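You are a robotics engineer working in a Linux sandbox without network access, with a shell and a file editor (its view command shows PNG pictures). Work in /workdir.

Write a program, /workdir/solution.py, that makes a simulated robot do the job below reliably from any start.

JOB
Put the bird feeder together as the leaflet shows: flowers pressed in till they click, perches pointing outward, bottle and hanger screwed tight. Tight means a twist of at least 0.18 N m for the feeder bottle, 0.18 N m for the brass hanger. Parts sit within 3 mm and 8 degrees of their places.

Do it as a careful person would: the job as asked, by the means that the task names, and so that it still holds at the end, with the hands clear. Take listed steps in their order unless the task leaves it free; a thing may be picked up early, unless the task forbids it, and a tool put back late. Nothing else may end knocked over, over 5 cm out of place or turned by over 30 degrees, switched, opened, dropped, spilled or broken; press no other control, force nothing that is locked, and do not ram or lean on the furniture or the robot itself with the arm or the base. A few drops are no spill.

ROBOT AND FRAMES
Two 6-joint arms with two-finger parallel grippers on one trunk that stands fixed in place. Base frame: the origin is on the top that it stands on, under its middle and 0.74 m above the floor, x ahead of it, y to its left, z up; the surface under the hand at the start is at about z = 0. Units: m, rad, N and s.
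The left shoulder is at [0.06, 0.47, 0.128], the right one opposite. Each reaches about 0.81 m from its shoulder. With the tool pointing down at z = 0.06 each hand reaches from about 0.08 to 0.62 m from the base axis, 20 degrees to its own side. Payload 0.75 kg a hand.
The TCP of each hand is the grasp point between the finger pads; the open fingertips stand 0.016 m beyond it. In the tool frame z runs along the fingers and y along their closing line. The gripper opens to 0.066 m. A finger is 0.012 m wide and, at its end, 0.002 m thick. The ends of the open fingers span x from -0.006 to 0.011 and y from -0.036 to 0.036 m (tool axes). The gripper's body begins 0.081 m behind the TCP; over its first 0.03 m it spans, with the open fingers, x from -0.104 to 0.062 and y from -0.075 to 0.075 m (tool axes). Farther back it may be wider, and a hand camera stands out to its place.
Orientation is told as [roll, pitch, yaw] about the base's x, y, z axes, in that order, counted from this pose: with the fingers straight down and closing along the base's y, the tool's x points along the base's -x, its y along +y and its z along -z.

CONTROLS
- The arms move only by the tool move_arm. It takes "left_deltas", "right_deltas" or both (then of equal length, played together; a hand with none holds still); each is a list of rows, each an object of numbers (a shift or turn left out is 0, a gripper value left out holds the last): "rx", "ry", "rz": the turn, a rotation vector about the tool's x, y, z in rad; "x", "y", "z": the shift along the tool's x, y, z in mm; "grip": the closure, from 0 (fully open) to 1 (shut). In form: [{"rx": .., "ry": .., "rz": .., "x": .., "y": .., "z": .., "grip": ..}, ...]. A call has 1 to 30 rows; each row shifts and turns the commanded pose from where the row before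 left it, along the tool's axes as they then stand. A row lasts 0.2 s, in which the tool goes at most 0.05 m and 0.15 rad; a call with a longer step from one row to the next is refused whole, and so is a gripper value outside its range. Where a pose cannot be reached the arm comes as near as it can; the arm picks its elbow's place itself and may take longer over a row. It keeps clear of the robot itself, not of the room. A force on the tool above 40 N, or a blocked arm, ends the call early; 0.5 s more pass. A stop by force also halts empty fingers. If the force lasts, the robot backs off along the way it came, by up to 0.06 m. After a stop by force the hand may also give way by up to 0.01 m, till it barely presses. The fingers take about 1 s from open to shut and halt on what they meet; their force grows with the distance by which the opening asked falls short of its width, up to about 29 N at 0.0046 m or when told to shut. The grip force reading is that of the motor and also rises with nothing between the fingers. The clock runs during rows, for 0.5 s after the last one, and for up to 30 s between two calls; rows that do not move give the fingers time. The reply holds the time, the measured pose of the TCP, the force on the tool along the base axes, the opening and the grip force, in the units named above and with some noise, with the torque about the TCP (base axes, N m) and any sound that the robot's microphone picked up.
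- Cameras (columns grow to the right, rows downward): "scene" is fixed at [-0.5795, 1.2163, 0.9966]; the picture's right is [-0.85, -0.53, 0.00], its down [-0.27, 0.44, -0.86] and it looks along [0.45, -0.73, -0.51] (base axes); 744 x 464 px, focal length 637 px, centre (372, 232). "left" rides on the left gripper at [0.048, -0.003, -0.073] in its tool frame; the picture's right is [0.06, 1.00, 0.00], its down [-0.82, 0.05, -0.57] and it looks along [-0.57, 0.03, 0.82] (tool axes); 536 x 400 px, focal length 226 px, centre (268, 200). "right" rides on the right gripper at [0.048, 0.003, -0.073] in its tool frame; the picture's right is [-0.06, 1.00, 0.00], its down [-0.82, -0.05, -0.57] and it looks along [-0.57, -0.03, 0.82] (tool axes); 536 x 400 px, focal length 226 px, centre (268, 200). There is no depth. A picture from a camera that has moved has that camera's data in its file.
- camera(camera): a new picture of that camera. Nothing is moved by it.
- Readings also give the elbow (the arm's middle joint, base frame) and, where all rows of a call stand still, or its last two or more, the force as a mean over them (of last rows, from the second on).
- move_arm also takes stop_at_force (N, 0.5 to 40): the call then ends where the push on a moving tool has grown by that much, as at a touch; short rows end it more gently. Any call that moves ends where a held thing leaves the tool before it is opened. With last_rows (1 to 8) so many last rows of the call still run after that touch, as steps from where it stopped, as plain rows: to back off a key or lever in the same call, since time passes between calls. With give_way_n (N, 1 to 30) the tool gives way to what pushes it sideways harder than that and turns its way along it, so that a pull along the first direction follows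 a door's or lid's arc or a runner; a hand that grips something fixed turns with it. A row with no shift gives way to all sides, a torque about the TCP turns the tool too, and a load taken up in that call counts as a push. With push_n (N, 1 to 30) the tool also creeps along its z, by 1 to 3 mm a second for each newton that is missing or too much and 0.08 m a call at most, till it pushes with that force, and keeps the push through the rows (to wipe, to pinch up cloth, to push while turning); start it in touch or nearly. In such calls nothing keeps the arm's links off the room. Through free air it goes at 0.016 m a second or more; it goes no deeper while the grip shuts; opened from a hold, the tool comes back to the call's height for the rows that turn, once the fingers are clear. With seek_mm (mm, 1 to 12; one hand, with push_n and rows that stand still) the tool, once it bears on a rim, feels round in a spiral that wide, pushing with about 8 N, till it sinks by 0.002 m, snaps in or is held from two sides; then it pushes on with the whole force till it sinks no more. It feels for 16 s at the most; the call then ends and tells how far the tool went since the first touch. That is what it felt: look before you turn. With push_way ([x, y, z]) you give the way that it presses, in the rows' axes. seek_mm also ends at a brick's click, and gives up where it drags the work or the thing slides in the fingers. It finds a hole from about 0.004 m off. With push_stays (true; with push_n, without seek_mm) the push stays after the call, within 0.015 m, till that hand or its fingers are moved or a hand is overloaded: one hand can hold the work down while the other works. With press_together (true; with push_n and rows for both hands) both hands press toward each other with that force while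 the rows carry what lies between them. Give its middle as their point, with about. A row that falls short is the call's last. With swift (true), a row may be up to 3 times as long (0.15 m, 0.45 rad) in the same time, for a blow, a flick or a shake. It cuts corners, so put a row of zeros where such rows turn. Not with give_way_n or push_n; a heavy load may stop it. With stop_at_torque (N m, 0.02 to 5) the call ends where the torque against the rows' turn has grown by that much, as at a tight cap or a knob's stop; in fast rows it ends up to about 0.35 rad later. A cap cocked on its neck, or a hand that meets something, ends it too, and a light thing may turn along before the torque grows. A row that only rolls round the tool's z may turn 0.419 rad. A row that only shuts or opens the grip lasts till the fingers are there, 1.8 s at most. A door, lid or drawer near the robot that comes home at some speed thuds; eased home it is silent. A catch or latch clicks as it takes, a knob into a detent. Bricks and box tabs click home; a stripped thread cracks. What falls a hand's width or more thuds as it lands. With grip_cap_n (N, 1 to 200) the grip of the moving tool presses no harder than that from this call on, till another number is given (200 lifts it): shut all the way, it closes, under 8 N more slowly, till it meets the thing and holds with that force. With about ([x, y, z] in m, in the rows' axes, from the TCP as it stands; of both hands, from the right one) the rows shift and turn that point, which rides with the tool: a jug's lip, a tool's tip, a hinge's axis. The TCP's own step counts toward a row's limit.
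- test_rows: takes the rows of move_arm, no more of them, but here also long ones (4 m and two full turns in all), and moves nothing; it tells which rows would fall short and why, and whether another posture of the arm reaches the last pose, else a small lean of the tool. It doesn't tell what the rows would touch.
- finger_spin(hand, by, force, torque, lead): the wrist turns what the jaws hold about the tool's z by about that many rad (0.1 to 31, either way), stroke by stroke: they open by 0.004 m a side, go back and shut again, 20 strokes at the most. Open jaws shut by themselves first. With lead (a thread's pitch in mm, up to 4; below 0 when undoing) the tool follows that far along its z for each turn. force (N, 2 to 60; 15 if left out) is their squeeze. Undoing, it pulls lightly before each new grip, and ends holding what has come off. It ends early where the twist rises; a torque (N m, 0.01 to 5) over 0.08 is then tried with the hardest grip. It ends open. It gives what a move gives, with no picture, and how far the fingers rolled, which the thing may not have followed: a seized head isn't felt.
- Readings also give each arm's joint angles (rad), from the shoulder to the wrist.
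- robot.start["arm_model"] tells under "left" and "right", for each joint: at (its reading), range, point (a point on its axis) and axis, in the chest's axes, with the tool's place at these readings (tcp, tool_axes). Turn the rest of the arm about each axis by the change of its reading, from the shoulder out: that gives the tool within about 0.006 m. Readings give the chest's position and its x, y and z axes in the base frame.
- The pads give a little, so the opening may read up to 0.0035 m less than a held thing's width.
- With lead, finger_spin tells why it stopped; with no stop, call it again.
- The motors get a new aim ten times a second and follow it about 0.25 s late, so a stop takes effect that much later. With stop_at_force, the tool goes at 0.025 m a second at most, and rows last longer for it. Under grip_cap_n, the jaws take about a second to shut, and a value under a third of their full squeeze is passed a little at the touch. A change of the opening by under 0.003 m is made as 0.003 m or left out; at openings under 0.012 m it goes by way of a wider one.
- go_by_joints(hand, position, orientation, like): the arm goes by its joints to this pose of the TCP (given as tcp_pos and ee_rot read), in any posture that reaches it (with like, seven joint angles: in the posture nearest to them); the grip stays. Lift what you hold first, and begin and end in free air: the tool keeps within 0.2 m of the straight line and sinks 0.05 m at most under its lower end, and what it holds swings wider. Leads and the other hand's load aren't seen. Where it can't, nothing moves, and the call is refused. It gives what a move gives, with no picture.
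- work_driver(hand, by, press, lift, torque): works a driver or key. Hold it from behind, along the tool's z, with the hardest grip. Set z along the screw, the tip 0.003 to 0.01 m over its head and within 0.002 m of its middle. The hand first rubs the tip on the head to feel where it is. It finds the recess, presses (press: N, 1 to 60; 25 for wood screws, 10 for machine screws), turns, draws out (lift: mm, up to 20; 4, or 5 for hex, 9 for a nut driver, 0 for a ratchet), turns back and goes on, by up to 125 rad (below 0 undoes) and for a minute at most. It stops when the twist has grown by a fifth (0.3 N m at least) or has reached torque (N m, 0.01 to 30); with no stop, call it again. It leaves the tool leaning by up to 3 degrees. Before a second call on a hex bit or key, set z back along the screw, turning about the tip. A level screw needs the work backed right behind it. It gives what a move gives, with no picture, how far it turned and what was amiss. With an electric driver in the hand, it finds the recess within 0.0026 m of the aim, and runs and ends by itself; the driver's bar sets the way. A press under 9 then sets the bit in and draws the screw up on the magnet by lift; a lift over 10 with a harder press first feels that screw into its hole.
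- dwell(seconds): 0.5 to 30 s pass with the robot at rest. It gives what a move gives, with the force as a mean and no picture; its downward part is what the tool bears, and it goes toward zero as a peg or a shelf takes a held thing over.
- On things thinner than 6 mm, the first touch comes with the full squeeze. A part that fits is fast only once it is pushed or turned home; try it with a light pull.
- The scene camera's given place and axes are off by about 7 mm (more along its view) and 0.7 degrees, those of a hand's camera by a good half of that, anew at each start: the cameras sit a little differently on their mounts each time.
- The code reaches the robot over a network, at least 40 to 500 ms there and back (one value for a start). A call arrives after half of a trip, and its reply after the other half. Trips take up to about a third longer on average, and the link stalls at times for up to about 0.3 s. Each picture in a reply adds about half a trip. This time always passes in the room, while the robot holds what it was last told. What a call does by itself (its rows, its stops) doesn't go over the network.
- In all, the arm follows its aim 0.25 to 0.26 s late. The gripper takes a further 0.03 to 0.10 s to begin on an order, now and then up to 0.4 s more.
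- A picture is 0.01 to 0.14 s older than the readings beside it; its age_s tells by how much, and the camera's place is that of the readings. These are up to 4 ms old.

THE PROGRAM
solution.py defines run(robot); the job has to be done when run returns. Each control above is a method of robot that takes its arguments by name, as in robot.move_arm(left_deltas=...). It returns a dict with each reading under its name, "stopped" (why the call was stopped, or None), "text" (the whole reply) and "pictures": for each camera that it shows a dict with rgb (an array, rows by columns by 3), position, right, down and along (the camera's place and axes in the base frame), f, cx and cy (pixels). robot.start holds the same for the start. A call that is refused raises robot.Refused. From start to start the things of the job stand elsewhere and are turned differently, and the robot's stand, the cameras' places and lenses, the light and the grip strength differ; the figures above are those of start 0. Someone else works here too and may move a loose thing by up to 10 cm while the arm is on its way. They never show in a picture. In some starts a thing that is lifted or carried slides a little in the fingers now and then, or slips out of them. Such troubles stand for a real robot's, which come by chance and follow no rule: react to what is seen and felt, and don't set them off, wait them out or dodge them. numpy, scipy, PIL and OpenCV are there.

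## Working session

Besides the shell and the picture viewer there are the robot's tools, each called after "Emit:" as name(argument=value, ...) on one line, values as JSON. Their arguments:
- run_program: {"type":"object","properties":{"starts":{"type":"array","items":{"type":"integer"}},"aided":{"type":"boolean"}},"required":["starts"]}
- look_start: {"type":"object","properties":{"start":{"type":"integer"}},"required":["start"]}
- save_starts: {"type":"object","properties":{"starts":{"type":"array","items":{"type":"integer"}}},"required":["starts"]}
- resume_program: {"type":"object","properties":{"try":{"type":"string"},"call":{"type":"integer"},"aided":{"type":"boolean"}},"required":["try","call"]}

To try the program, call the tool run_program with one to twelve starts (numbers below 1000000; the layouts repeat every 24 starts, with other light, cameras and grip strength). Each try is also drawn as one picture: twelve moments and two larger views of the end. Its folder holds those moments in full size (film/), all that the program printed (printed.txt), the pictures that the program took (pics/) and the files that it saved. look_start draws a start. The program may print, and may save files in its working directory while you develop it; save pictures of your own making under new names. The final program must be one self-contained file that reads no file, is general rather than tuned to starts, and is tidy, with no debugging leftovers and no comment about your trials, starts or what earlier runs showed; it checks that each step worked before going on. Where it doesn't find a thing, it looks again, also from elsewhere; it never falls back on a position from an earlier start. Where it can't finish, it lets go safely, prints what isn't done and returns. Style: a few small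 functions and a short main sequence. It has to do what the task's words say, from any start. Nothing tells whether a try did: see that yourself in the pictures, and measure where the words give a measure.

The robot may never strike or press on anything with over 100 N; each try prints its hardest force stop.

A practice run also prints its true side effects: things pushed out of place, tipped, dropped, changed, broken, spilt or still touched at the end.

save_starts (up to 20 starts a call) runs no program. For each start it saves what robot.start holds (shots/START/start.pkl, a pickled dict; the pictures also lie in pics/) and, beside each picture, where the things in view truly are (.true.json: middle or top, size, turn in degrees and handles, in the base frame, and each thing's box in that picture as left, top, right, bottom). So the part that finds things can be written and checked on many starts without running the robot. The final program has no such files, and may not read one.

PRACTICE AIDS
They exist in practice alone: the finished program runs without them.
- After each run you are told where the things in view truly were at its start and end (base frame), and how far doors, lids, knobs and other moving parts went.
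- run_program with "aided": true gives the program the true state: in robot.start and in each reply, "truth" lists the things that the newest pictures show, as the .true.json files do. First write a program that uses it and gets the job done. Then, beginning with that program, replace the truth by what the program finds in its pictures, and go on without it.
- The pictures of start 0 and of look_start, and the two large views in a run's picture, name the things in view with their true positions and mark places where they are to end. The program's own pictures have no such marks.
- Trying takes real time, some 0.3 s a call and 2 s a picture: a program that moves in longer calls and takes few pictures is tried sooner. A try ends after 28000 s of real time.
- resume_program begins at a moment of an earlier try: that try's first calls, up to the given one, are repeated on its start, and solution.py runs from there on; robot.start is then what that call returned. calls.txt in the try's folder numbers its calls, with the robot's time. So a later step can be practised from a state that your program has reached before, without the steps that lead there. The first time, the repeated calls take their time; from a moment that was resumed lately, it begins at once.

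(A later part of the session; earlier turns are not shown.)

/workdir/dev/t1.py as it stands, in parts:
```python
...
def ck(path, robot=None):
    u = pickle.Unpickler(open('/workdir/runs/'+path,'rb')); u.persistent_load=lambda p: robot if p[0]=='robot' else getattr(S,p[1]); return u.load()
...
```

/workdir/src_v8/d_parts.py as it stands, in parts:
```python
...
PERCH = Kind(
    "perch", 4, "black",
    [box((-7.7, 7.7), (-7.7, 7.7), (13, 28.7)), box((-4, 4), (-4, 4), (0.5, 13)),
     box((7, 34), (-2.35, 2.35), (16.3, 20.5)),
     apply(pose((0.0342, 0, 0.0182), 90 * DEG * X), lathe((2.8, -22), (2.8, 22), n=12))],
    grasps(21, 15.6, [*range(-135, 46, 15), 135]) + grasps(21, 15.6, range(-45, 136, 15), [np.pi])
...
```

```bash
cd /workdir; awk '/CHECKPOINT hanger0/{f=1} f' runs/031_start120/out.txt | cut -c1-170; echo; awk '/CHECKPOINT hanger0/{f=1} f' runs/031_start121/out.txt | cut -c1-170
```

```text
#556 CHECKPOINT hanger0 556
#561 plan hanger [ 490.3  -239.49    8.65] 108 right tilts 33 47 None [ 484.54 -235.54    6.14]
#569 pick hanger right miss [0.42 0.36 0.08] q 0.73 open 0.025 27.2
#569 close 0 0
#572 held hanger [ 0.11 -0.47 -0.74] [-0.01  0.19 -0.05] q 0.63 112 112 open 0.025
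#574 put [ 0.59  0.42 -1.41] [-0.9, -0.2, 0.2]
#580 plan hanger [ 482.37 -232.1    22.44] 1 right tilts 1 0 5 [232.72 -10.35 183.82]
#586 pick hanger right miss [-0.75  0.2   1.03] q 0.58 open 0.025 27.0
#586 close 0 0
#590 held hanger [ 0.02 -0.74 -1.27] [-0.31 -0.03 -3.51] q 0.65 66 66 open 0.025
#590 dish [-0.09  0.57  0.87] [-0.16  0.05  0.05] 0.78 354
#592 lined [-0.21  0.55  0.36]
#598 lower [-0.78 -0.29  7.93] [8.8, 23.1, 11.1] 0
#599 borne [231.57 -11.41 202.07] q5 -2.737 F [-4.5, -9.4, 2.9] twist -0.035 open 0.025 27.0 brace [0.0, -0.4, 0.5]
#601 first turn [232.58 -10.82 200.73] q5 2.796 F [-3.4, -7.2, 4.3] twist 0.06 open 0.025 26.9 brace [-0.7, 0.2, 0.9]
#602 held hanger [-0.09 -0.15 -0.35] [-0.24 -0.11 -0.34] q 0.59 57 49 open 0.025
#602 over [ 0.47 -0.92  3.54] [ 0.32 -0.23 43.63]
#606 in place hanger [-0.2  -0.79 -1.34] [ 0.9  -0.55 -0.72] 0.6 57 colour 0.8 dish 0.72
#608 dish [-0.19  0.19 -0.28] [0.04 0.01 0.05] 0.71 309
#613 regrip miss [0.01 0.86 1.79]
#615 regripped [232.29 -10.93 203.49] q5 -2.804 F [-5.7, -16.1, -5.0] twist -0.082 open 0.0248 26.6 brace [-0.8, -0.8, -0.4]
#617 stroke [232.48 -11.23 202.89] q5 -1.75 F [-2.8, -8.9, 6.6] twist 0.054 open 0.0248 27.2 brace [0.1, -0.4, -0.3]
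#618 stroke [232.38 -11.43 202.59] q5 -0.689 F [-1.9, -8.8, 8.3] twist 0.066 open 0.0248 26.8 brace [0.3, -1.2, 0.4]
#619 stroke [232.08 -11.33 202.4 ] q5 0.365 F [-2.2, -4.9, 11.3] twist 0.025 open 0.0248 27.0 brace [0.2, 1.2, 0.3]
#620 stroke [232.09 -10.93 201.81] q5 1.426 F [-3.5, -9.9, 6.6] twist 0.08 open 0.0248 26.8 brace [0.6, -0.2, 0.5]
#621 stroke [232.29 -10.73 201.61] q5 2.491 F [0.3, -0.7, 11.4] twist 0.041 open 0.0248 27.2 brace [0.4, -0.2, 0.0]
#624 dish [-0.2   0.13  0.03] [-0.   -0.04 -0.23] 0.66 292
#626 regrip miss [1.07 0.53 0.1 ]
#628 regripped [233.19  -9.94 204.23] q5 -2.801 F [2.1, 5.6, 1.5] twist -0.052 open 0.025 26.8 brace [0.5, -0.1, 0.7]
#630 stroke [233.39 -10.54 203.34] q5 -1.756 F [-4.4, -14.4, 4.4] twist 0.037 open 0.0248 26.4 brace [-0.5, 0.6, -0.6]
#631 stroke [232.78 -11.23 202.88] q5 -0.696 F [0.0, -0.5, 14.6] twist 0.061 open 0.0245 27.2 brace [0.6, 0.6, 0.7]
#632 stroke [231.69 -11.03 202.6 ] q5 0.372 F [-4.9, -11.8, 6.9] twist 0.081 open 0.0245 26.8 brace [-0.8, -0.7, -0.2]
#633 stroke [230.9   -9.93 201.99] q5 1.423 F [-2.6, -6.1, 8.4] twist 0.032 open 0.0245 27.5 brace [-0.3, -0.5, -0.1]
#634 stroke [231.91  -9.14 201.86] q5 2.489 F [1.1, 3.7, 12.8] twist -0.008 open 0.0245 27.3 brace [0.5, -0.1, 0.5]
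#637 dish [0.41 1.3  0.11] [-0.05 -0.01  0.02] 0.64 285
#639 regrip miss [ 0.94 -0.1   0.8 ]
#641 regripped [232.57 -11.41 201.38] q5 -2.802 F [3.8, 11.6, 4.2] twist -0.083 open 0.0236 26.7 brace [-0.9, 0.8, 0.2]
#643 stroke [232.47 -11.71 200.69] q5 -1.759 F [-4.8, -15.5, 4.5] twist 0.055 open 0.0235 26.8 brace [0.1, 0.0, -0.2]
#644 stroke [232.27 -11.81 200.4 ] q5 -0.699 F [-1.1, -2.2, 10.7] twist 0.048 open 0.0235 27.2 brace [0.1, -0.2, 0.5]
#645 stroke [231.88 -11.71 200.11] q5 0.365 F [3.8, 9.2, 20.6] twist 0.052 open 0.0235 27.2 brace [0.7, 0.3, 0.7]
#646 stroke [231.78 -11.41 199.7 ] q5 1.425 F [2.3, 6.8, 19.2] twist 0.059 open 0.0234 26.8 brace [0.6, -0.7, -0.3]
#647 stroke [232.18 -11.21 199.4 ] q5 2.488 F [1.2, 5.3, 14.4] twist 0.051 open 0.0234 26.3 brace [0.5, 0.5, -1.3]
#650 dish [ 0.2  -0.19  0.21] [0.06 0.07 0.  ] 0.66 298
#651 regrip miss [ 0.3  -0.16  0.56]
#653 regripped [232.06 -12.81 201.46] q5 -2.804 F [-1.1, -1.5, 0.4] twist -0.082 open 0.0246 27.1 brace [-0.5, -0.2, -0.5]
#655 stroke [230.68 -11.91 200.78] q5 -1.757 F [-1.6, -2.1, 9.5] twist 0.037 open 0.0246 27.2 brace [-0.5, 0.7, -0.4]
#656 stroke [231.58 -11.42 200.75] q5 -0.701 F [-2.7, -3.8, 7.8] twist 0.024 open 0.0246 27.1 brace [0.4, 0.2, -0.9]
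#657 stroke [232.77 -11.72 200.46] q5 0.363 F [0.0, -3.5, 9.0] twist 0.038 open 0.0245 26.9 brace [-0.3, -0.7, 0.6]
#658 stroke [232.87 -12.12 198.68] q5 1.415 F [2.7, 7.2, 13.3] twist 0.201 open 0.0251 26.5 brace [0.0, -0.4, 0.1]
#659 tighten [232.77 -12.11 198.49] q5 1.438 F [-3.9, -10.5, 4.3] twist 0.195 open 0.025 26.9 brace [0.0, -0.1, 0.0]
#660 tighten [232.57 -12.21 198.31] q5 1.47 F [-2.9, -10.3, 5.9] twist 0.155 open 0.025 27.1 brace [-0.6, 0.3, -0.2]
#661 tighten [232.57 -12.01 197.51] q5 1.525 F [4.8, 12.4, 19.2] twist 0.134 open 0.025 27.6 brace [0.0, 0.6, -0.3]
#662 tighten [232.57 -12.11 197.11] q5 1.595 F [2.7, 7.1, 13.9] twist 0.114 open 0.0247 27.6 brace [-0.1, 0.9, -0.1]
#663 tighten [232.47 -12.21 196.82] q5 1.687 F [1.5, 7.7, 13.7] twist -0.027 open 0.0241 27.3 brace [0.4, 0.4, 0.5]
#666 dish [-0.06  0.77 -0.75] [-0.07 -0.1   0.31] 0.63 279
#668 regrip miss [-0.52 -0.19  0.95]
#670 regripped [232.55 -12.8  199.31] q5 -2.803 F [-1.8, -1.2, 0.7] twist 0.0 open 0.0236 27.0 brace [0.4, 0.3, -0.2]
#672 stroke [235.12 -14.69 194.78] q5 -1.763 F [-3.2, -14.3, 2.3] twist 0.277 open 0.0218 27.0 brace [0.7, -0.6, 0.0]
#673 tighten [235.13 -14.7  194.78] q5 -1.746 F [-0.1, -5.4, 10.9] twist 0.261 open 0.0218 26.6 brace [-0.5, 0.0, 0.4]
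#680 in place perch [-0.31  0.06 -0.98] [ 0.09  0.08 -0.24] 0.56 31 colour 0.46 dish 0.73
#680 in place perch [ 0.03 -0.13 -0.3 ] [0.08 0.35 1.  ] 0.74 48 colour 0.64 dish 0.86
#680 in place perch [-0.23 -0.07 -0.91] [-0.27  0.09  0.5 ] 0.64 42 colour 0.59 dish 0.73
#680 in place perch [-0.01  0.14 -0.15] [0.35 0.51 1.92] 0.7 53 colour 0.73 dish 0.73

#608 CHECKPOINT hanger0 608
#612 plan hanger [ 228.22 -397.45    8.43] 109 right tilts 26 27 None [ 223.94 -375.84   16.98]
#620 pick hanger right miss [-1.57 -0.26 -1.28] q 0.65 open 0.025 21.1
#620 close 0 0
#623 held hanger [ 0.42 -0.52 -0.32] [0.11 0.01 1.43] q 0.55 96 98 open 0.025
#625 put [ 2.27 -1.26 -0.61] [3.5, 2.9, -3.8]
#630 plan hanger [ 235.07 -393.68    8.71] 108 right tilts 33 47 None [ 245.92 -395.      6.14]
#640 pick hanger right miss [ 0.74 -1.54 -0.4 ] q 0.57 open 0.025 21.4
#640 close 0 0
#644 held hanger [ 1.36 -0.12 -1.66] [ 3.01  2.17 -1.15] q 0.59 105 123 open 0.025
#646 put [-0.73  3.06 -1.7 ] [-1.9, -0.1, 4.9]
#652 plan hanger [ 251.83 -393.74   22.33] 1 right tilts 1 0 5 [247.25 -18.03 184.26]
#659 pick hanger right miss [-0.97 -1.42 -0.82] q 0.54 open 0.025 21.0
#659 close 0 0
#662 held hanger [ 0.21 -0.32 -1.59] [-0.12  0.07  0.18] q 0.63 66 66 open 0.025
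#662 dish [-1.88  0.47  1.19] [ 0.17  0.19 -0.77] 0.75 320
#664 lined [0.11 0.4  1.24]
#666 lower [-0.84 -0.07 15.6 ] [9.4, 22.9, 8.6] 0
#667 borne [247.06 -16.97 209.03] q5 -2.808 F [-4.0, -7.3, 2.6] twist -0.03 open 0.025 20.7 brace [0.2, 0.6, 1.0]
#669 first turn [247.34 -15.77 203.77] q5 2.791 F [9.3, 20.5, 17.7] twist 0.032 open 0.025 21.0 brace [-0.3, -0.4, -0.5]
#670 held hanger [ 0.01 -0.19 -0.75] [-0.17  0.01  0.72] q 0.61 65 65 open 0.025
#670 over [1.29 0.2  3.93] [ 0.18 -0.76 40.47]
#674 in place hanger [ 0.61 -0.56 -0.75] [ 1.1   0.58 -0.  ] 0.55 54 colour 0.8 dish 0.65
#676 dish [-0.04 -0.04  0.02] [-0.04  0.01 -0.11] 0.69 310
#680 regrip miss [-0.36 -0.2  -0.05]
#682 regripped [239.96 -13.54 205.28] q5 -2.802 F [-2.8, -6.4, -1.9] twist -0.011 open 0.0244 20.6 brace [0.9, 0.5, 0.3]
#684 stroke [240.49 -14.93 204.82] q5 -1.756 F [-5.0, -12.0, 5.1] twist 0.025 open 0.0244 20.7 brace [0.5, -0.3, 0.1]
#685 stroke [239.89 -14.94 204.21] q5 -0.7 F [0.1, 2.5, 16.1] twist 0.014 open 0.0244 21.1 brace [0.6, 0.1, 1.0]
#686 stroke [238.25 -14.56 203.91] q5 0.365 F [-1.2, 0.2, 14.5] twist 0.056 open 0.0244 20.8 brace [0.7, 0.1, -0.8]
#687 stroke [237.33 -13.87 203.41] q5 1.427 F [-3.3, -4.3, 8.6] twist 0.02 open 0.0244 20.9 brace [0.4, 0.4, 0.6]
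#688 stroke [238.02 -13.06 203.04] q5 2.484 F [-5.8, -14.6, 0.5] twist 0.034 open 0.0244 20.7 brace [0.1, 0.2, 0.6]
#691 dish [ 0.29 -0.68  0.11] [-0.01  0.01 -0.81] 0.64 294
#692 regrip miss [-0.16  0.46  0.4 ]
#694 regripped [239.35 -13.84 204.16] q5 -2.804 F [1.4, 4.0, 0.2] twist -0.024 open 0.0252 21.2 brace [-0.4, 0.6, 0.2]
#696 stroke [239.68 -15.04 203.82] q5 -1.755 F [-3.3, -9.2, 6.8] twist 0.043 open 0.0252 21.0 brace [-0.2, -0.3, 0.7]
#697 stroke [238.98 -15.65 203.68] q5 -0.693 F [4.4, 7.9, 19.9] twist 0.061 open 0.0252 21.0 brace [-0.1, -1.0, 0.4]
#698 stroke [237.65 -15.07 203.26] q5 0.364 F [0.8, 0.5, 14.0] twist 0.012 open 0.0252 20.6 brace [-0.5, 1.0, 0.5]
#699 stroke [237.23 -14.07 202.78] q5 1.423 F [-1.0, 2.1, 14.7] twist 0.033 open 0.0252 20.8 brace [-0.8, 0.9, 0.5]
#700 stroke [237.93 -13.46 202.51] q5 2.482 F [-4.4, -9.2, 6.2] twist 0.028 open 0.0252 20.9 brace [-0.2, 0.0, 0.8]
#703 dish [ 0.87 -1.11 -0.  ] [0.   0.06 0.26] 0.62 292
#704 regrip miss [0.02 0.5  0.92]
#706 regripped [238.36 -15.06 202.19] q5 -2.797 F [5.0, 10.4, 2.4] twist -0.015 open 0.0246 21.7 brace [0.4, 0.4, 0.3]
#708 stroke [238.99 -16.26 201.05] q5 -1.751 F [-5.1, -10.7, 6.0] twist 0.039 open 0.0238 21.0 brace [0.1, 0.2, -0.2]
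#709 stroke [237.99 -16.67 200.49] q5 -0.69 F [1.0, 0.4, 13.9] twist 0.058 open 0.0236 20.8 brace [0.1, 1.5, -0.2]
#710 stroke [236.15 -16.2  199.88] q5 0.368 F [1.4, 2.7, 15.6] twist 0.006 open 0.0236 20.4 brace [0.1, -0.6, 0.7]
#711 stroke [235.62 -14.9  199.43] q5 1.432 F [2.7, 9.9, 17.6] twist 0.04 open 0.0236 21.6 brace [0.6, 0.8, -0.5]
#712 stroke [236.92 -14.18 198.95] q5 2.485 F [-4.6, -8.7, 2.9] twist 0.08 open 0.0236 21.2 brace [-0.3, 1.3, 0.3]
#715 dish [-0.03 -0.17  0.16] [-0.03 -0.03 -0.08] 0.65 301
#718 regrip miss [0.31 0.05 1.42]
#720 regripped [237.87 -15.57 201.65] q5 -2.804 F [0.3, 4.3, 0.0] twist -0.046 open 0.0244 21.2 brace [-0.2, 0.8, -0.3]
#722 stroke [237.66 -15.57 201.26] q5 -1.754 F [4.3, 9.9, 18.8] twist 0.068 open 0.0244 20.9 brace [0.5, 0.3, -0.1]
#723 stroke [237.47 -15.88 201.15] q5 -0.691 F [1.2, 2.3, 13.8] twist 0.093 open 0.0244 21.2 brace [-0.2, 0.2, -0.4]
#724 stroke [237.17 -15.88 200.84] q5 0.365 F [2.2, 7.8, 17.2] twist 0.025 open 0.0244 21.0 brace [0.2, 0.0, 0.5]
#725 stroke [236.96 -15.68 200.33] q5 1.427 F [-1.2, -0.7, 8.9] twist 0.081 open 0.0244 21.2 brace [0.2, 0.6, -0.9]
#726 stroke [237.16 -15.58 200.03] q5 2.478 F [1.3, 3.0, 11.7] twist 0.195 open 0.0244 21.2 brace [0.2, -0.2, 0.2]
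#727 tighten [237.26 -15.48 200.03] q5 2.506 F [-2.9, -6.8, 5.3] twist 0.137 open 0.0244 20.4 brace [-0.2, -0.1, -0.3]
#728 tighten [237.26 -15.48 200.03] q5 2.546 F [-2.6, -7.1, 5.6] twist 0.197 open 0.0244 21.4 brace [0.1, 0.3, -0.2]
#729 tighten [237.26 -15.58 199.93] q5 2.586 F [-3.3, -6.7, 5.4] twist 0.197 open 0.0244 20.5 brace [0.5, 0.3, -0.2]
#730 tighten [237.26 -15.58 199.82] q5 2.631 F [-2.9, -5.2, 6.5] twist 0.266 open 0.0244 20.9 brace [0.1, 1.8, 0.9]
#731 tighten [237.36 -15.48 199.29] q5 2.67 F [-2.5, -4.7, 7.5] twist 0.244 open 0.0244 21.0 brace [0.4, -0.3, 0.3]
#734 dish [ 1.01 -0.38 -0.03] [-0.01  0.03 -1.17] 0.63 301
#735 regrip miss [0.44 0.24 0.49]
#737 regripped [237.77 -15.98 200.87] q5 -2.797 F [3.5, 10.0, 2.5] twist -0.006 open 0.0244 21.2 brace [-0.7, 0.4, -0.8]
#739 stroke [239.31 -17.56 198.81] q5 -1.773 F [-4.7, -15.7, 2.4] twist 0.434 open 0.0236 20.5 brace [0.8, 0.6, 0.0]
#746 in place perch [0.01 0.13 0.05] [-0.13  0.14 -0.17] 0.61 24 colour 0.67 dish 0.87
#746 in place perch [-0.22  0.02 -0.68] [0.09 0.1  0.6 ] 0.58 33 colour 0.67 dish 0.87
#746 in place perch [-0.09  0.14 -0.64] [-0.    0.5   1.18] 0.69 45 colour 0.71 dish 0.87
#746 in place perch [-0.06 -0.03 -0.12] [0.05 0.4  1.06] 0.67 49 colour 0.69 dish 0.87
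```

```bash
cd /workdir; cat src/d_parts.py
```

```text
# ---------------------------------------------------------------- the parts

UPRIGHT, ON_SIDE = np.eye(4), turned(Y, 90 * DEG)
PAD = np.array([3, 0, 12]) * MM         # where the fingers bear on a part, in the tool's axes
ROUND = 99                              # how often a round part repeats in a full turn
GAP = 6 * MM                            # room beside each finger before it closes


class Grasp:
    """A pose of the tool in a part's axes, with how unwelcome it is and if it serves to fit it."""

    def __init__(self, T, width, cost, fits):
        self.T, self.width, self.cost, self.fits = T, width, cost, fits
        self.opening = min(width + 2 * GAP, WIDEST)


def grasps(height, width, leans, spins=(0,), cost=0, fits=True, shift=(0, 0, 0), axis=UPRIGHT):
    """Grasps across an axis: from the top, or leaning about the closing line (mm, degrees)."""
    return [Grasp(axis @ pose(height * MM * Z, spin * Z) @ turned(Y, lean * DEG) @ DOWN
                  @ pose(np.array(shift) * MM - PAD), width * MM, cost, fits)
            for spin in spins for lean in leans]


class Kind:
    """A kind of part: its looks, the ways it lies or may be put down, and its grasps."""

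    def __init__(self, name, count, colour, pieces, grasps, marks=(), rests=(UPRIGHT,),
                 stands=(UPRIGHT,), repeats=ROUND, brightness=(0, 9), squeeze=200, firm=False,
                 clarity=0.42):
        self.name, self.count, self.colour, self.brightness = name, count, colour, brightness
        self.clarity = clarity      # the least quality of a fit that counts as a sighting
        self.pieces, self.marks, self.repeats, self.firm = pieces, marks, repeats, firm
        self.rests, self.stands, self.grasps, self.squeeze = rests, stands, grasps, squeeze
        self.spins = turned(Z, around(24 if repeats == ROUND else 1))
        self.corners = np.vstack(pieces)
        self.centre = (self.corners.min(0) + self.corners.max(0)) / 2
        self.radius = norm(self.corners - self.centre, axis=1).max()
        self.skin = skin(pieces, self.radius / 5)

    def headings(self, rest, n):
        """The part lying like this, at those of n turns about the vertical that differ."""
        different = n // self.repeats if abs(rest[2, 2]) > 0.99 else n
        return turned(Z, around(n)[:max(different, 1)]) @ rest

    def grounded(self, T, place=None):
        """The pose let down onto the table, with the part's centre over a place if given."""
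        shift = np.zeros(T.shape[:-2] + (3,))
        shift[..., 2] = -apply(T, self.corners)[..., 2].min(-1)
        if place is not None:
            shift[..., :2] = place[:2] - apply(T, self.centre)[..., :2]
        return pose(shift) @ T

    def settled(self, T):
        """The poses into which the part rocks when it is let go at some poses."""
        ups = np.array([(rest @ turn)[2, :3] for rest in self.rests for turn in turned(Z, around(2))])
        up = (T[:, :3, :3] @ ups[(T[:, 2, :3] @ ups.T).argmax(1), :, None])[..., 0]
        centre = pose(apply(T, self.centre))
        return self.grounded(centre @ pose(turn=np.cross(up, Z)) @ inv(centre) @ T)


def resting(up):
    """The turn that brings a direction of a part to the top."""
    axis = np.cross(up, Z)
    return turned(axis / norm(axis), np.arccos(up[2] / norm(up)))


def copies(poses, *pieces):
    return [apply(T, piece) for T in poses for piece in pieces]


PORTS = turned(Z, around(4)) @ pose(50 * MM * X)
SOCKETS = turned(Z, around(4)) @ pose(80 * MM * X)
FLIPS, CROSSWISE = around(2), around(2) + 90 * DEG
ON_AXIS, SHALLOW = (3, 0, 0), (0, 0, -3)

DISH = Kind(
    "dish", 1, "red",
    [lathe((65, 0), (70, 11.5), (70, 20.3), (65.8, 25), n=72), lathe((15, 25), (15, 42), (13, 44))]
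    + copies(PORTS, lathe((9, 25), (9, 35.5)))
    + copies(SOCKETS, box((-20, 9), (-9, 9), (5.7, 24.6))),
    grasps(37, 31, range(-45, 46, 15), around(4))
    + grasps(37, 31, (-15, 0, 15), around(4) + 45 * DEG),
    [("dark", mark) for mark in [lathe((10.55, 44))] + copies(PORTS, lathe((4.22, 34.1)))
     + copies(SOCKETS, box((-4.25, 4.25), (-4.25, 4.25), (23,)))], repeats=4)
FLOWER = Kind(
    "flower", 4, "yellow",
    [lathe((13.95, 16.6), (13.95, 25)), lathe((8.45, 9.3), (8.45, 16.6)),
     lathe((2.7, 0), (3.9, 1.2), (3.9, 9.3), n=12)],
    grasps(21, 27, (-15, 0, 15)) + grasps(21, 27, (-15, 0, 15), cost=2, shift=SHALLOW)
    + grasps(21, 27, (-45, -30, 30, 45), fits=False)
    + grasps(21, 27, (-30, 30), cost=2, fits=False, shift=SHALLOW)
    + grasps(21, 27, (-90, -65, 65, 90), cost=1, fits=False)
    + grasps(16, 27, (-135, -130, 130, 135), cost=1, fits=False),
    [("maroon", lathe((3.45, 25)))],
    [UPRIGHT, turned(Y, 57 * DEG), ON_SIDE, turned(Y, 180 * DEG)],
    [UPRIGHT, turned(Y, 85 * DEG)], brightness=(0.93, 9), firm=True)
PERCH = Kind(
    "perch", 4, "black",
    [box((-7.7, 7.7), (-7.7, 7.7), (13, 28.7)), box((-4, 4), (-4, 4), (0.5, 13)),
     box((7, 34), (-2.35, 2.35), (16.3, 20.5)),
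     apply(pose((0.0342, 0, 0.0182), 90 * DEG * X), lathe((2.8, -22), (2.8, 22), n=12))],
    grasps(21, 15.6, [*range(-135, 46, 15), 135]) + grasps(21, 15.6, range(-45, 136, 15), [np.pi])
    + grasps(24.5, 15.6, (-30, 0, 30), FLIPS, 2)
    + grasps(27, 15.6, (-55, -45, 45, 55), CROSSWISE, 2, shift=SHALLOW)
    + grasps(33, 5.6, (-20, 0, 20), CROSSWISE, 1, False, axis=pose(18.2 * MM * Z) @ ON_SIDE),
    rests=[turned(Y, 26 * DEG), UPRIGHT, resting(X), resting((0.33, 0.94, 0)),
           resting((0.33, -0.94, 0)), turned(Y, 166 * DEG)],
    stands=[turned(Y, 26 * DEG), resting(X)], repeats=1)
SEAL = Kind(
    "seal", 1, "white", ring((24, 0), (24, 8.5), (17.5, 8.5), (16.5, 7.5), (16.5, 0)),
    grasps(5.5, 48, (-15, 0, 15)) + grasps(7, 48, (-30, 30), cost=1), squeeze=6)
BOTTLE = Kind(
    "bottle", 1, "bottle",
    [lathe((22.7, 0), (22.7, 16)), lathe((19, 16), (19, 21)),
     lathe((19, 21), (28, 34.5), (29, 38.5), (29, 106), (27.4, 114), (18.7, 122)),
     lathe((17.8, 122), (17.8, 126.3)), lathe((3.5, 126), (3.5, 157), n=12)],
    grasps(99, 58, [0], shift=ON_AXIS) + grasps(90, 58, (-60, -50, -40, 40, 50, 60), fits=False)
    + grasps(72, 58, (-115, -90, 90, 115), fits=False),
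    [("red", lathe((17.8, 122), (17.8, 126.3)))], [ON_SIDE, UPRIGHT], [UPRIGHT, ON_SIDE], firm=True)
MOAT = Kind(
    "moat", 1, "green", [lathe((27, 0), (27, 18.1), n=40), lathe((8.5, 10), (8.5, 21.2))],
    grasps(11, 54, range(-30, 16, 15)) + grasps(11, 54, (-60, -45, 30, 45, 60), fits=False),
    [("dark", lathe((4.4, 21.2))), ("dark", lathe((23.8, 18.1), n=40))],
    [UPRIGHT, ON_SIDE], squeeze=15, firm=True)
HANGER = Kind(
    "hanger", 1, "brass",
    [lathe((13, 0), (13, 14.7), (10.4, 17.3))]
    + copies([pose(31.75 * MM * Z, 90 * DEG * X)],
             *ring(*zip(12.25 + 2.2 * np.cos(around(6)), 2.2 * np.sin(around(6))), n=12)),
    grasps(8, 26, [0], FLIPS, shift=ON_AXIS)
    + grasps(9, 26, (-75, -65, -55, 55, 65, 75), CROSSWISE, fits=False)
    + grasps(8, 26, (-135, -108, -90, 90, 108, 135), CROSSWISE, fits=False)
    + grasps(9, 26, (-108, -70, 70, 108), np.radians([72, 108, 252, 288]), 1, False),
    rests=[turned(X, 108 * DEG), UPRIGHT], stands=turned(X, np.radians([0, 15, 28, 108, -108])),
    repeats=2, brightness=(0, 1.2), clarity=0.36)
SPOT = Kind(        # a place to touch with the fingertips
    "spot", 1, "red", [box((-1, 1), (-1, 1), (0, 1))],
    grasps(4.4, 0, [0]) + grasps(4.4, 0, (-40, -20, 20, 40), cost=1))
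LOOSE = [BOTTLE, MOAT, SEAL, FLOWER, HANGER, PERCH]
```

```bash
cd /workdir; grep -v "held\| dish \[\|stroke\|regrip" runs/031_start125/out.txt | awk '{n=substr($1,2)+0; if(n>=240 && n<=1110) print}' | cut -c1-220
```

```text
#248 pick perch right miss [-0.27  1.17 -0.52] q 0.55 open 0.015 29.7
#248 close 0 0
#253 lined [ 0.2  -0.32 -0.79]
#262 lower [0.01 0.49 0.01] [2.4, 3.6, 8.9] 0
#264 over [ 0.32  0.49 -0.62] [-0.11 -2.43  0.02]
#267 in place perch [-0.32  0.52 -0.84] [0.25 0.02 0.23] 0.72 85 colour 0.69 dish 0.66
#267 CHECKPOINT perch1 267
#273 plan perch [462.03 -76.17   6.8 ] 25 left tilts 40 15 2 [270.52 126.1   10.8 ]
#281 pick perch left miss [ 1.12  0.56 -1.54] q 0.76 open 0.015 30.3
#281 close 0 0
#283 STOP move_arm stopped in row 7 (left hand): the force on the tool passed its limit at 40 N (the readings are from after the stop); the commanded pose is now the measured one
#285 STOP move_arm stopped in row 3 (left hand): the force on the tool passed its limit at 40 N (the readings are from after the stop); the commanded pose is now the measured one
#287 STOP move_arm stopped in row 3 (left hand): the force on the tool passed its limit at 40 N (the readings are from after the stop); the commanded pose is now the measured one
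#287 SETBACK the left arm is blocked on its way
#292 put [-2.17  0.41  0.79] [14.7, -27.3, 1.9]
#304 plan perch [464.11 -77.4    6.07] 25 left tilts 40 15 0 [160.31  98.84  11.41]
#313 pick perch left miss [ 0.01 -0.16  1.25] q 0.68 open 0.015 29.7
#313 close 0 0
#320 lined [-0.23 -0.51 -0.77]
#327 lower [-0.59  0.56  8.17] [-2.2, -0.9, 14.7] 0
#330 lower [-4.09  0.49 -0.5 ] [-0.5, -1.0, 6.3] 0.004
#332 over [ 0.4   0.45 -0.11] [-0.16  0.23 -0.38]
#335 in place perch [ 1.01  0.15 -4.26] [-1.13  0.73 -0.48] 0.74 84 colour 0.86 dish 0.77
#335 CHECKPOINT perch2 335
#341 plan perch [ 200.3  -155.51   14.26] 90 right tilts 40 59 None [ 90.2  -96.97   1.49]
#348 pick perch right miss [-1.   -1.34 -0.92] q 0.5 open 0.015 30.0
#348 close 1 0
#353 put [ 1.12 -0.85  0.57] [-3.6, -5.8, 1.1]
#360 plan perch [102.58 -79.48   7.99] 25 left tilts 25 0 0 [191.44 -14.63  11.32]
#368 pick perch left miss [ 0.16 -1.59  0.64] q 0.69 open 0.015 30.0
#368 close 0 0
#373 lined [ 0.14  0.07 -0.23]
#379 lower [ 0.41  1.26 10.31] [0.4, -5.5, 10.5] 0
#383 lower [0.5  2.05 0.05] [1.7, -6.7, 9.4] 0.004
#385 over [-0.16 -0.9   0.2 ] [-0.15 -0.09 -3.16]
#388 in place perch [-0.37 -0.75  0.49] [ 0.49  0.46 -3.08] 0.67 78 colour 0.66 dish 0.69
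#388 CHECKPOINT perch3 388
#491 dragged perch [ 141.12 -448.31  186.4 ] [0.06 0.   0.  ] right
#491 SETBACK there is no way to move the perch
#493    TEXT move_arm right hand out of reach, approached as far as the arm can: row 1 (row 1: joint 5 at its end (1 is at the shoulder); short by 0.013 m and 0.017 rad)
#494 REFUSED go_by_joints it found no way there; nothing moved
#505    TEXT move_arm right hand out of reach, approached as far as the arm can: row 4 (row 4: the arm would meet the robot's body; short by 0.001 m and 0.105 rad)
#507    TEXT move_arm right hand out of reach, approached as far as the arm can: row 3 (row 3: the arm would meet the robot's body; short by 0.009 m and 0.122 rad)
#509    TEXT move_arm right hand out of reach, approached as far as the arm can: row 3 (row 3: the arm would meet the robot's body; short by 0.012 m and 0.052 rad)
#509 SETBACK the right arm is blocked on its way
#520    TEXT move_arm right hand out of reach, approached as far as the arm can: row 29 (row 29: the arm would meet the robot's body; short by 0.016 m and 0.0 rad)
#522    TEXT move_arm right hand out of reach, approached as far as the arm can: row 2 (row 2: the arm would meet the robot's body; short by 0.015 m and 0.0 rad)
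#524    TEXT move_arm right hand out of reach, approached as far as the arm can: row 2 (row 2: the arm would meet the robot's body; short by 0.014 m and 0.0 rad)
#524 SETBACK the right arm is blocked on its way
#639 dragged perch [ 149.17 -481.04  186.4 ] [0.06 0.   0.  ] right
#639 SETBACK there is no way to move the perch
#756 dragged perch [ 151.06 -480.57  186.4 ] [0.06 0.   0.  ] right
#756 SETBACK there is no way to move the perch
#862 dragged perch [ 146.57 -480.25  186.4 ] [0.06 0.   0.  ] right
#862 SETBACK there is no way to move the perch
#967 dragged perch [ 145.08 -450.69  186.4 ] [0.06 0.   0.  ] right
#967 SETBACK there is no way to move the perch
#1042 plan perch [ 554.37 -239.66    6.95] 27 right tilts 18 19 None [ 90.2  -96.97   1.49]
#1049 pick perch right miss [-0.74 -0.54  0.23] q 0.67 open 0.015 30.0
#1049 close 0 0
#1055 put [1.02 0.8  0.36] [-1.9, 4.7, 0.8]
#1064 plan perch [ 99.34 -78.2    7.62] 26 left tilts 26 0 0 [269.71 125.75  10.89]
#1070 pick perch left miss [ 0.42 -0.   -0.31] q 0.76 open 0.015 30.2
#1070 close 1 0
#1074 lined [0.1  0.09 0.29]
#1084 lower [-0.55 -0.91 -0.08] [0.9, -2.0, 8.9] 0
#1086 over [-0.67 -0.09  0.17] [ 0.07  0.09 -0.  ]
#1089 in place perch [-0.58 -0.26 -0.15] [ 0.1  -0.04  0.17] 0.7 81 colour 0.72 dish 0.64
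#1092 in place perch [-0.37 -0.24 -0.43] [ 0.28 -0.24  0.16] 0.74 87 colour 0.74 dish 0.75
#1092 in place perch [-0.3  -0.21 -0.52] [-0.02 -0.   -0.61] 0.49 19 colour 0.51 dish 0.75
#1092 in place perch [-0.1  -0.1   0.19] [ 0.39  0.54 -2.58] 0.55 37 colour 0.76 dish 0.75
#1092 in place perch [-0.29 -0.27 -0.86] [-0.23  0.14 -0.55] 0.68 51 colour 0.65 dish 0.75
#1092 CHECKPOINT seal0 1092
#1094 plan seal [413.82 334.18   5.43] 0 left tilts 0 0 0 [231.11  54.55  25.34]
#1101 pick seal left miss [-0.48  0.6  -0.3 ] q 0.79 open 0.047 6.6
#1101 close 0 0
#1106 lined [-0.42  0.23  0.47]
```

View /workdir/runs/031_start125/film.png

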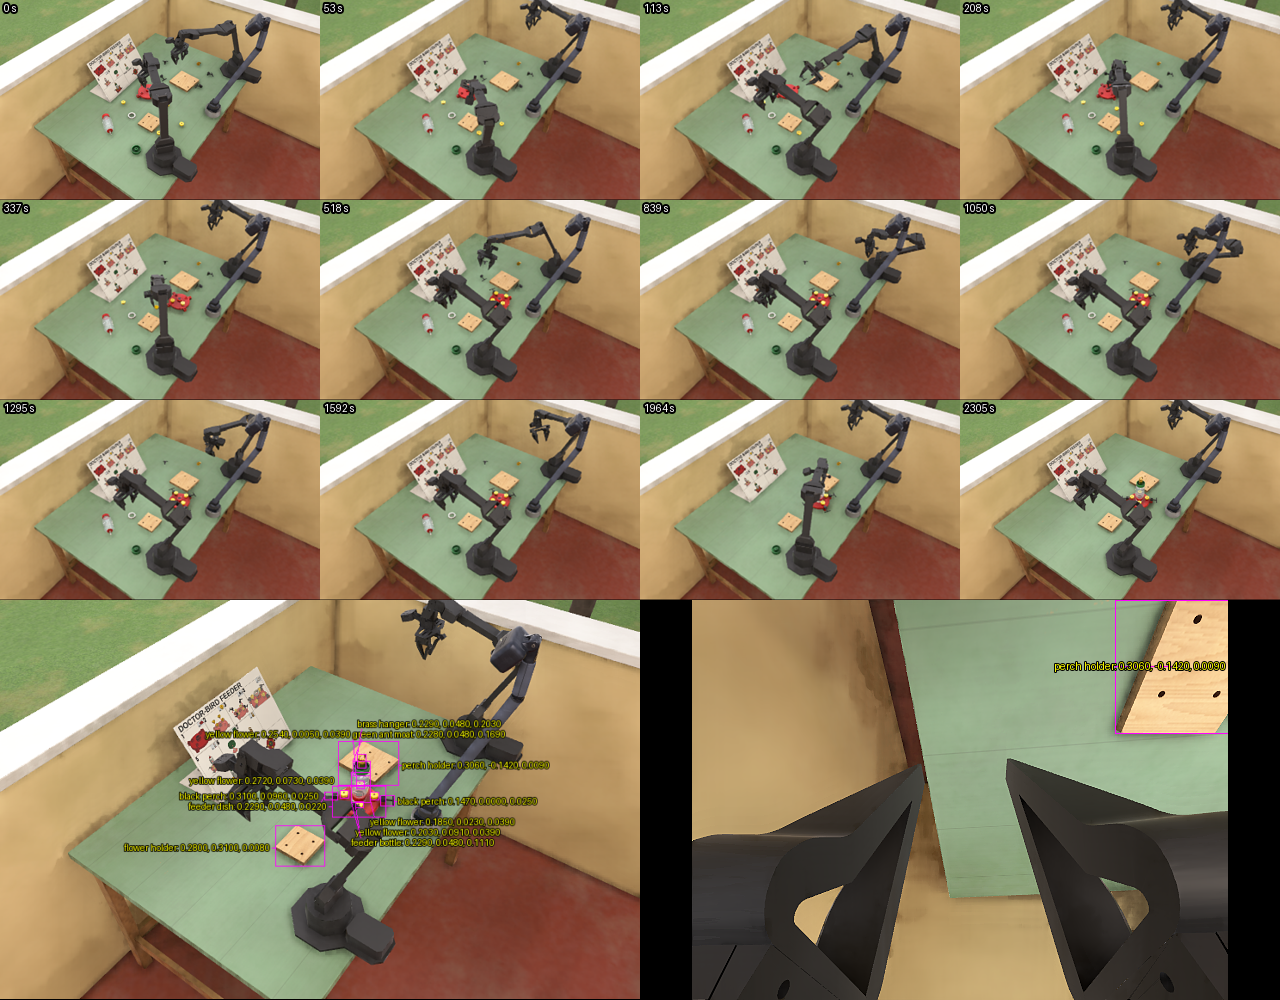

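```bash
cd /workdir/dev; cat tr.py; cat t1.py; python tr.py 031_start125 278 293; python - <<'E'
from t1 import *
for n in ('perch0','perch1','perch2','perch3'):
    c,(w,)=ck(f'031_start125/ck_{n}.pkl')
    print(n,c,[(p.kind.name,(p.place*1000).round(),round(p.support),round(p.votes,2)) for p in w.loose if p.kind is PERCH])
E
```

```text
# tr.py run from to [names]
from lib import *
run=os.path.basename(glob.glob(f'/workdir/runs/{sys.argv[1]}*')[0]); a,b=int(sys.argv[2]),int(sys.argv[3]); names=sys.argv[4:]
st,L=pickle.load(open(f'/workdir/runs/{run}/rec.pkl','rb')); base=pickle.load(open(f'/workdir/runs/{run}/fits.pkl','rb'))[0]
for n in range(a,b+1):
    name,k,d=L[n-1-base]
    if isinstance(d,str): print(n,d); continue
    if name=='camera':
        print(n,'camera',k['camera'],[(t['name'].split()[-1],np.round(np.array(t['centre'])*1000,1).tolist(),{x:t[x] for x in t if x not in('name','centre','size','box','handles','top')}) for t in d.get('truth',[]) if any(x in t['name'] for x in names)]); continue
    h='left' if 'left_deltas' in k or k.get('hand')=='left' else 'right'; o='left' if h=='right' else 'right'
    print(n,name[:4],h,len(k.get(h+'_deltas',[])),{x:v for x,v in k.items() if x in('push_n','grip_cap_n','stop_at_torque','seek_mm')},np.array(d[h+'_tcp_pos'])*1000,'q5',d[h+'_joint angles'][6],'F',d[h+'_ft_force'],'T',d[h+'_torque'],'op',d[h+'_opening'],'|',np.array(d[o+'_tcp_pos'])*1000,d[o+'_ft_force'],d[o+'_torque'][2])
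from lib import *; from sol import *
import pickle
def ck(path, robot=None):
    u = pickle.Unpickler(open('/workdir/runs/'+path,'rb')); u.persistent_load=lambda p: robot if p[0]=='robot' else getattr(S,p[1]); return u.load()
if __name__=='__main__':
    st,L=load('014_start0'); ims=[]
    for name,n in (('held0',152),('held2',207),('held3',232),('held4',261),('held4',268),('held5',286),('held5',291),('held6',311),('held6',316),('held7',337)):
        _,(w,arm,seat)=ck(f'014_start0/ck_{name}.pkl')
        w.fitted=w.fitted[1:]
        for i in range(n-1,0,-1):
            if L[i-1][0]!='camera': arm.read(L[i-1][2]); break
        p=Picture(arm,L[n-1][2]['pictures'][arm.name]); held=arm.held; kind=held.part.kind
        fit=Fit(p,kind,p.tool@held.T,IN_FINGERS,18,p.tool@pose(PAD)); held.part.T=fit.T
        f=Fit(p.without([q.body for q in w.loose]),DISH,w.dish.T,STANDING,24,riders=w.fitted)
        if f is None: print(n,None); continue
        m=inv(f.T@seat)@fit.T; d=inv(w.dish.T)@f.T
        print(n,round(f.quality,2),round(f.support),'dish',f.T[:3,3]*1000,rotvec(f.T)/DEG,'over',m[:3,3]*1000,rotvec(m)/DEG)
        ims.append(draw(p,[(DISH,f.T)]+[(k,f.T@T) for k,T in w.fitted],1,hidden=False))
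    grid(ims[-6:],3,'/workdir/v.png')
278 camera left []
279 move left 6 {} [446.7 -75.6  35.8] q5 -2.007 F [7.4, -15.4, 0.2] T [0.28, 0.01, 0.19] op 0.0275 | [ 286.5 -471.3  301.3] [1.8, -0.5, 0.8] 0.01
280 move left 7 {} [456.5 -76.4  24.7] q5 -2.028 F [-11.8, 23.8, -3.0] T [-0.22, -0.17, -0.19] op 0.0275 | [ 286.4 -471.3  301.3] [1.7, -0.2, 1.4] 0.02
281 move left 2 {'grip_cap_n': 200} [457.1 -77.5  26.8] q5 -2.026 F [6.8, -12.5, 1.1] T [0.11, 0.2, 0.05] op 0.015 | [ 286.4 -471.3  301.3] [1.3, -1.1, 1.2] 0.01
282 move left 6 {} [456.  -76.   36.9] q5 -2.046 F [4.0, -7.8, -0.4] T [0.09, 0.23, 0.09] op 0.015 | [ 286.4 -471.3  301.4] [1.6, -0.7, 0.8] -0.04
283 move left 30 {} [449.9 -66.1  93.1] q5 -1.955 F [-12.7, 25.3, -3.5] T [0.12, 0.2, 0.17] op 0.015 | [ 286.4 -471.2  301.4] [0.4, 1.5, 1.0] 0.03
284 go_b left 0 {} [448.5 -64.1 121.7] q5 -2.005 F [-6.5, 11.0, -8.2] T [-0.14, -0.22, -0.14] op 0.015 | [ 286.4 -471.2  301.4] [2.0, -0.7, 0.7] -0.02
285 move left 30 {} [446.5 -63.2 123.2] q5 -1.948 F [-16.2, 29.5, -5.2] T [-0.22, -0.25, -0.08] op 0.015 | [ 286.4 -471.2  301.4] [1.4, -0.9, 1.6] -0.02
286 go_b left 0 {} [442.6 -55.7 144.9] q5 -1.972 F [-0.9, 2.9, -9.3] T [-0.17, -0.23, -0.08] op 0.015 | [ 286.4 -471.2  301.4] [0.8, 1.0, 1.3] 0.02
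287 move left 30 {} [439.  -52.7 147.7] q5 -1.864 F [-15.0, 30.0, -8.0] T [-0.35, -0.03, -0.12] op 0.015 | [ 286.4 -471.2  301.4] [1.2, -0.2, 1.1] 0.0
288 go_b left 0 {} [438.6 -51.  155.9] q5 -1.88 F [-10.7, 19.3, -8.2] T [-0.21, -0.19, -0.11] op 0.015 | [ 286.5 -471.2  301.4] [0.6, 0.2, -0.1] -0.01
289 move left 8 {} [456.  -76.8  43.2] q5 -2.065 F [1.1, -0.4, -1.7] T [-0.24, -0.25, -0.17] op 0.015 | [ 286.5 -471.2  301.4] [1.1, 0.2, 1.0] -0.03
290 camera left []
291 move left 5 {} [456.2 -76.5  32.5] q5 -2.058 F [-6.5, 11.5, -3.6] T [-0.3, -0.12, -0.12] op 0.015 | [ 286.5 -471.2  301.4] [0.1, 0.9, 1.1] 0.01
292 move left 7 {} [457.7 -77.2  26.5] q5 -2.03 F [14.7, -27.3, 1.9] T [0.25, 0.06, 0.15] op 0.015 | [ 286.6 -471.2  301.4] [0.7, -0.5, 0.8] 0.01
293 move left 2 {'grip_cap_n': 200} [456.3 -76.3  22.9] q5 -2.03 F [10.6, -20.9, 0.6] T [0.31, -0.02, 0.07] op 0.027 | [ 286.6 -471.2  301.4] [0.2, 0.1, 0.1] -0.02
perch0 213 [('perch', array([463., -76.,   8.]), 75, np.float32(1.89)), ('perch', array([ 201., -156.,   15.]), 43, np.float32(1.13)), ('perch', array([ 200., -319.,    8.]), 36, np.float32(0.38)), ('perch', array([ 553., -239.,    8.]), 37, np.float32(0.38))]
perch1 267 [('perch', array([463., -76.,   8.]), 75, np.float32(1.85)), ('perch', array([ 201., -154.,   14.]), 60, np.float32(1.48)), ('perch', array([ 158., -438.,   15.]), 15, np.float32(0.81))]
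perch2 335 [('perch', array([ 200., -156.,   14.]), 55, np.float32(1.82)), ('perch', array([ 158., -438.,   15.]), 15, np.float32(0.81))]
perch3 388 [('perch', array([ 158., -438.,   15.]), 15, np.float32(0.87))]
```

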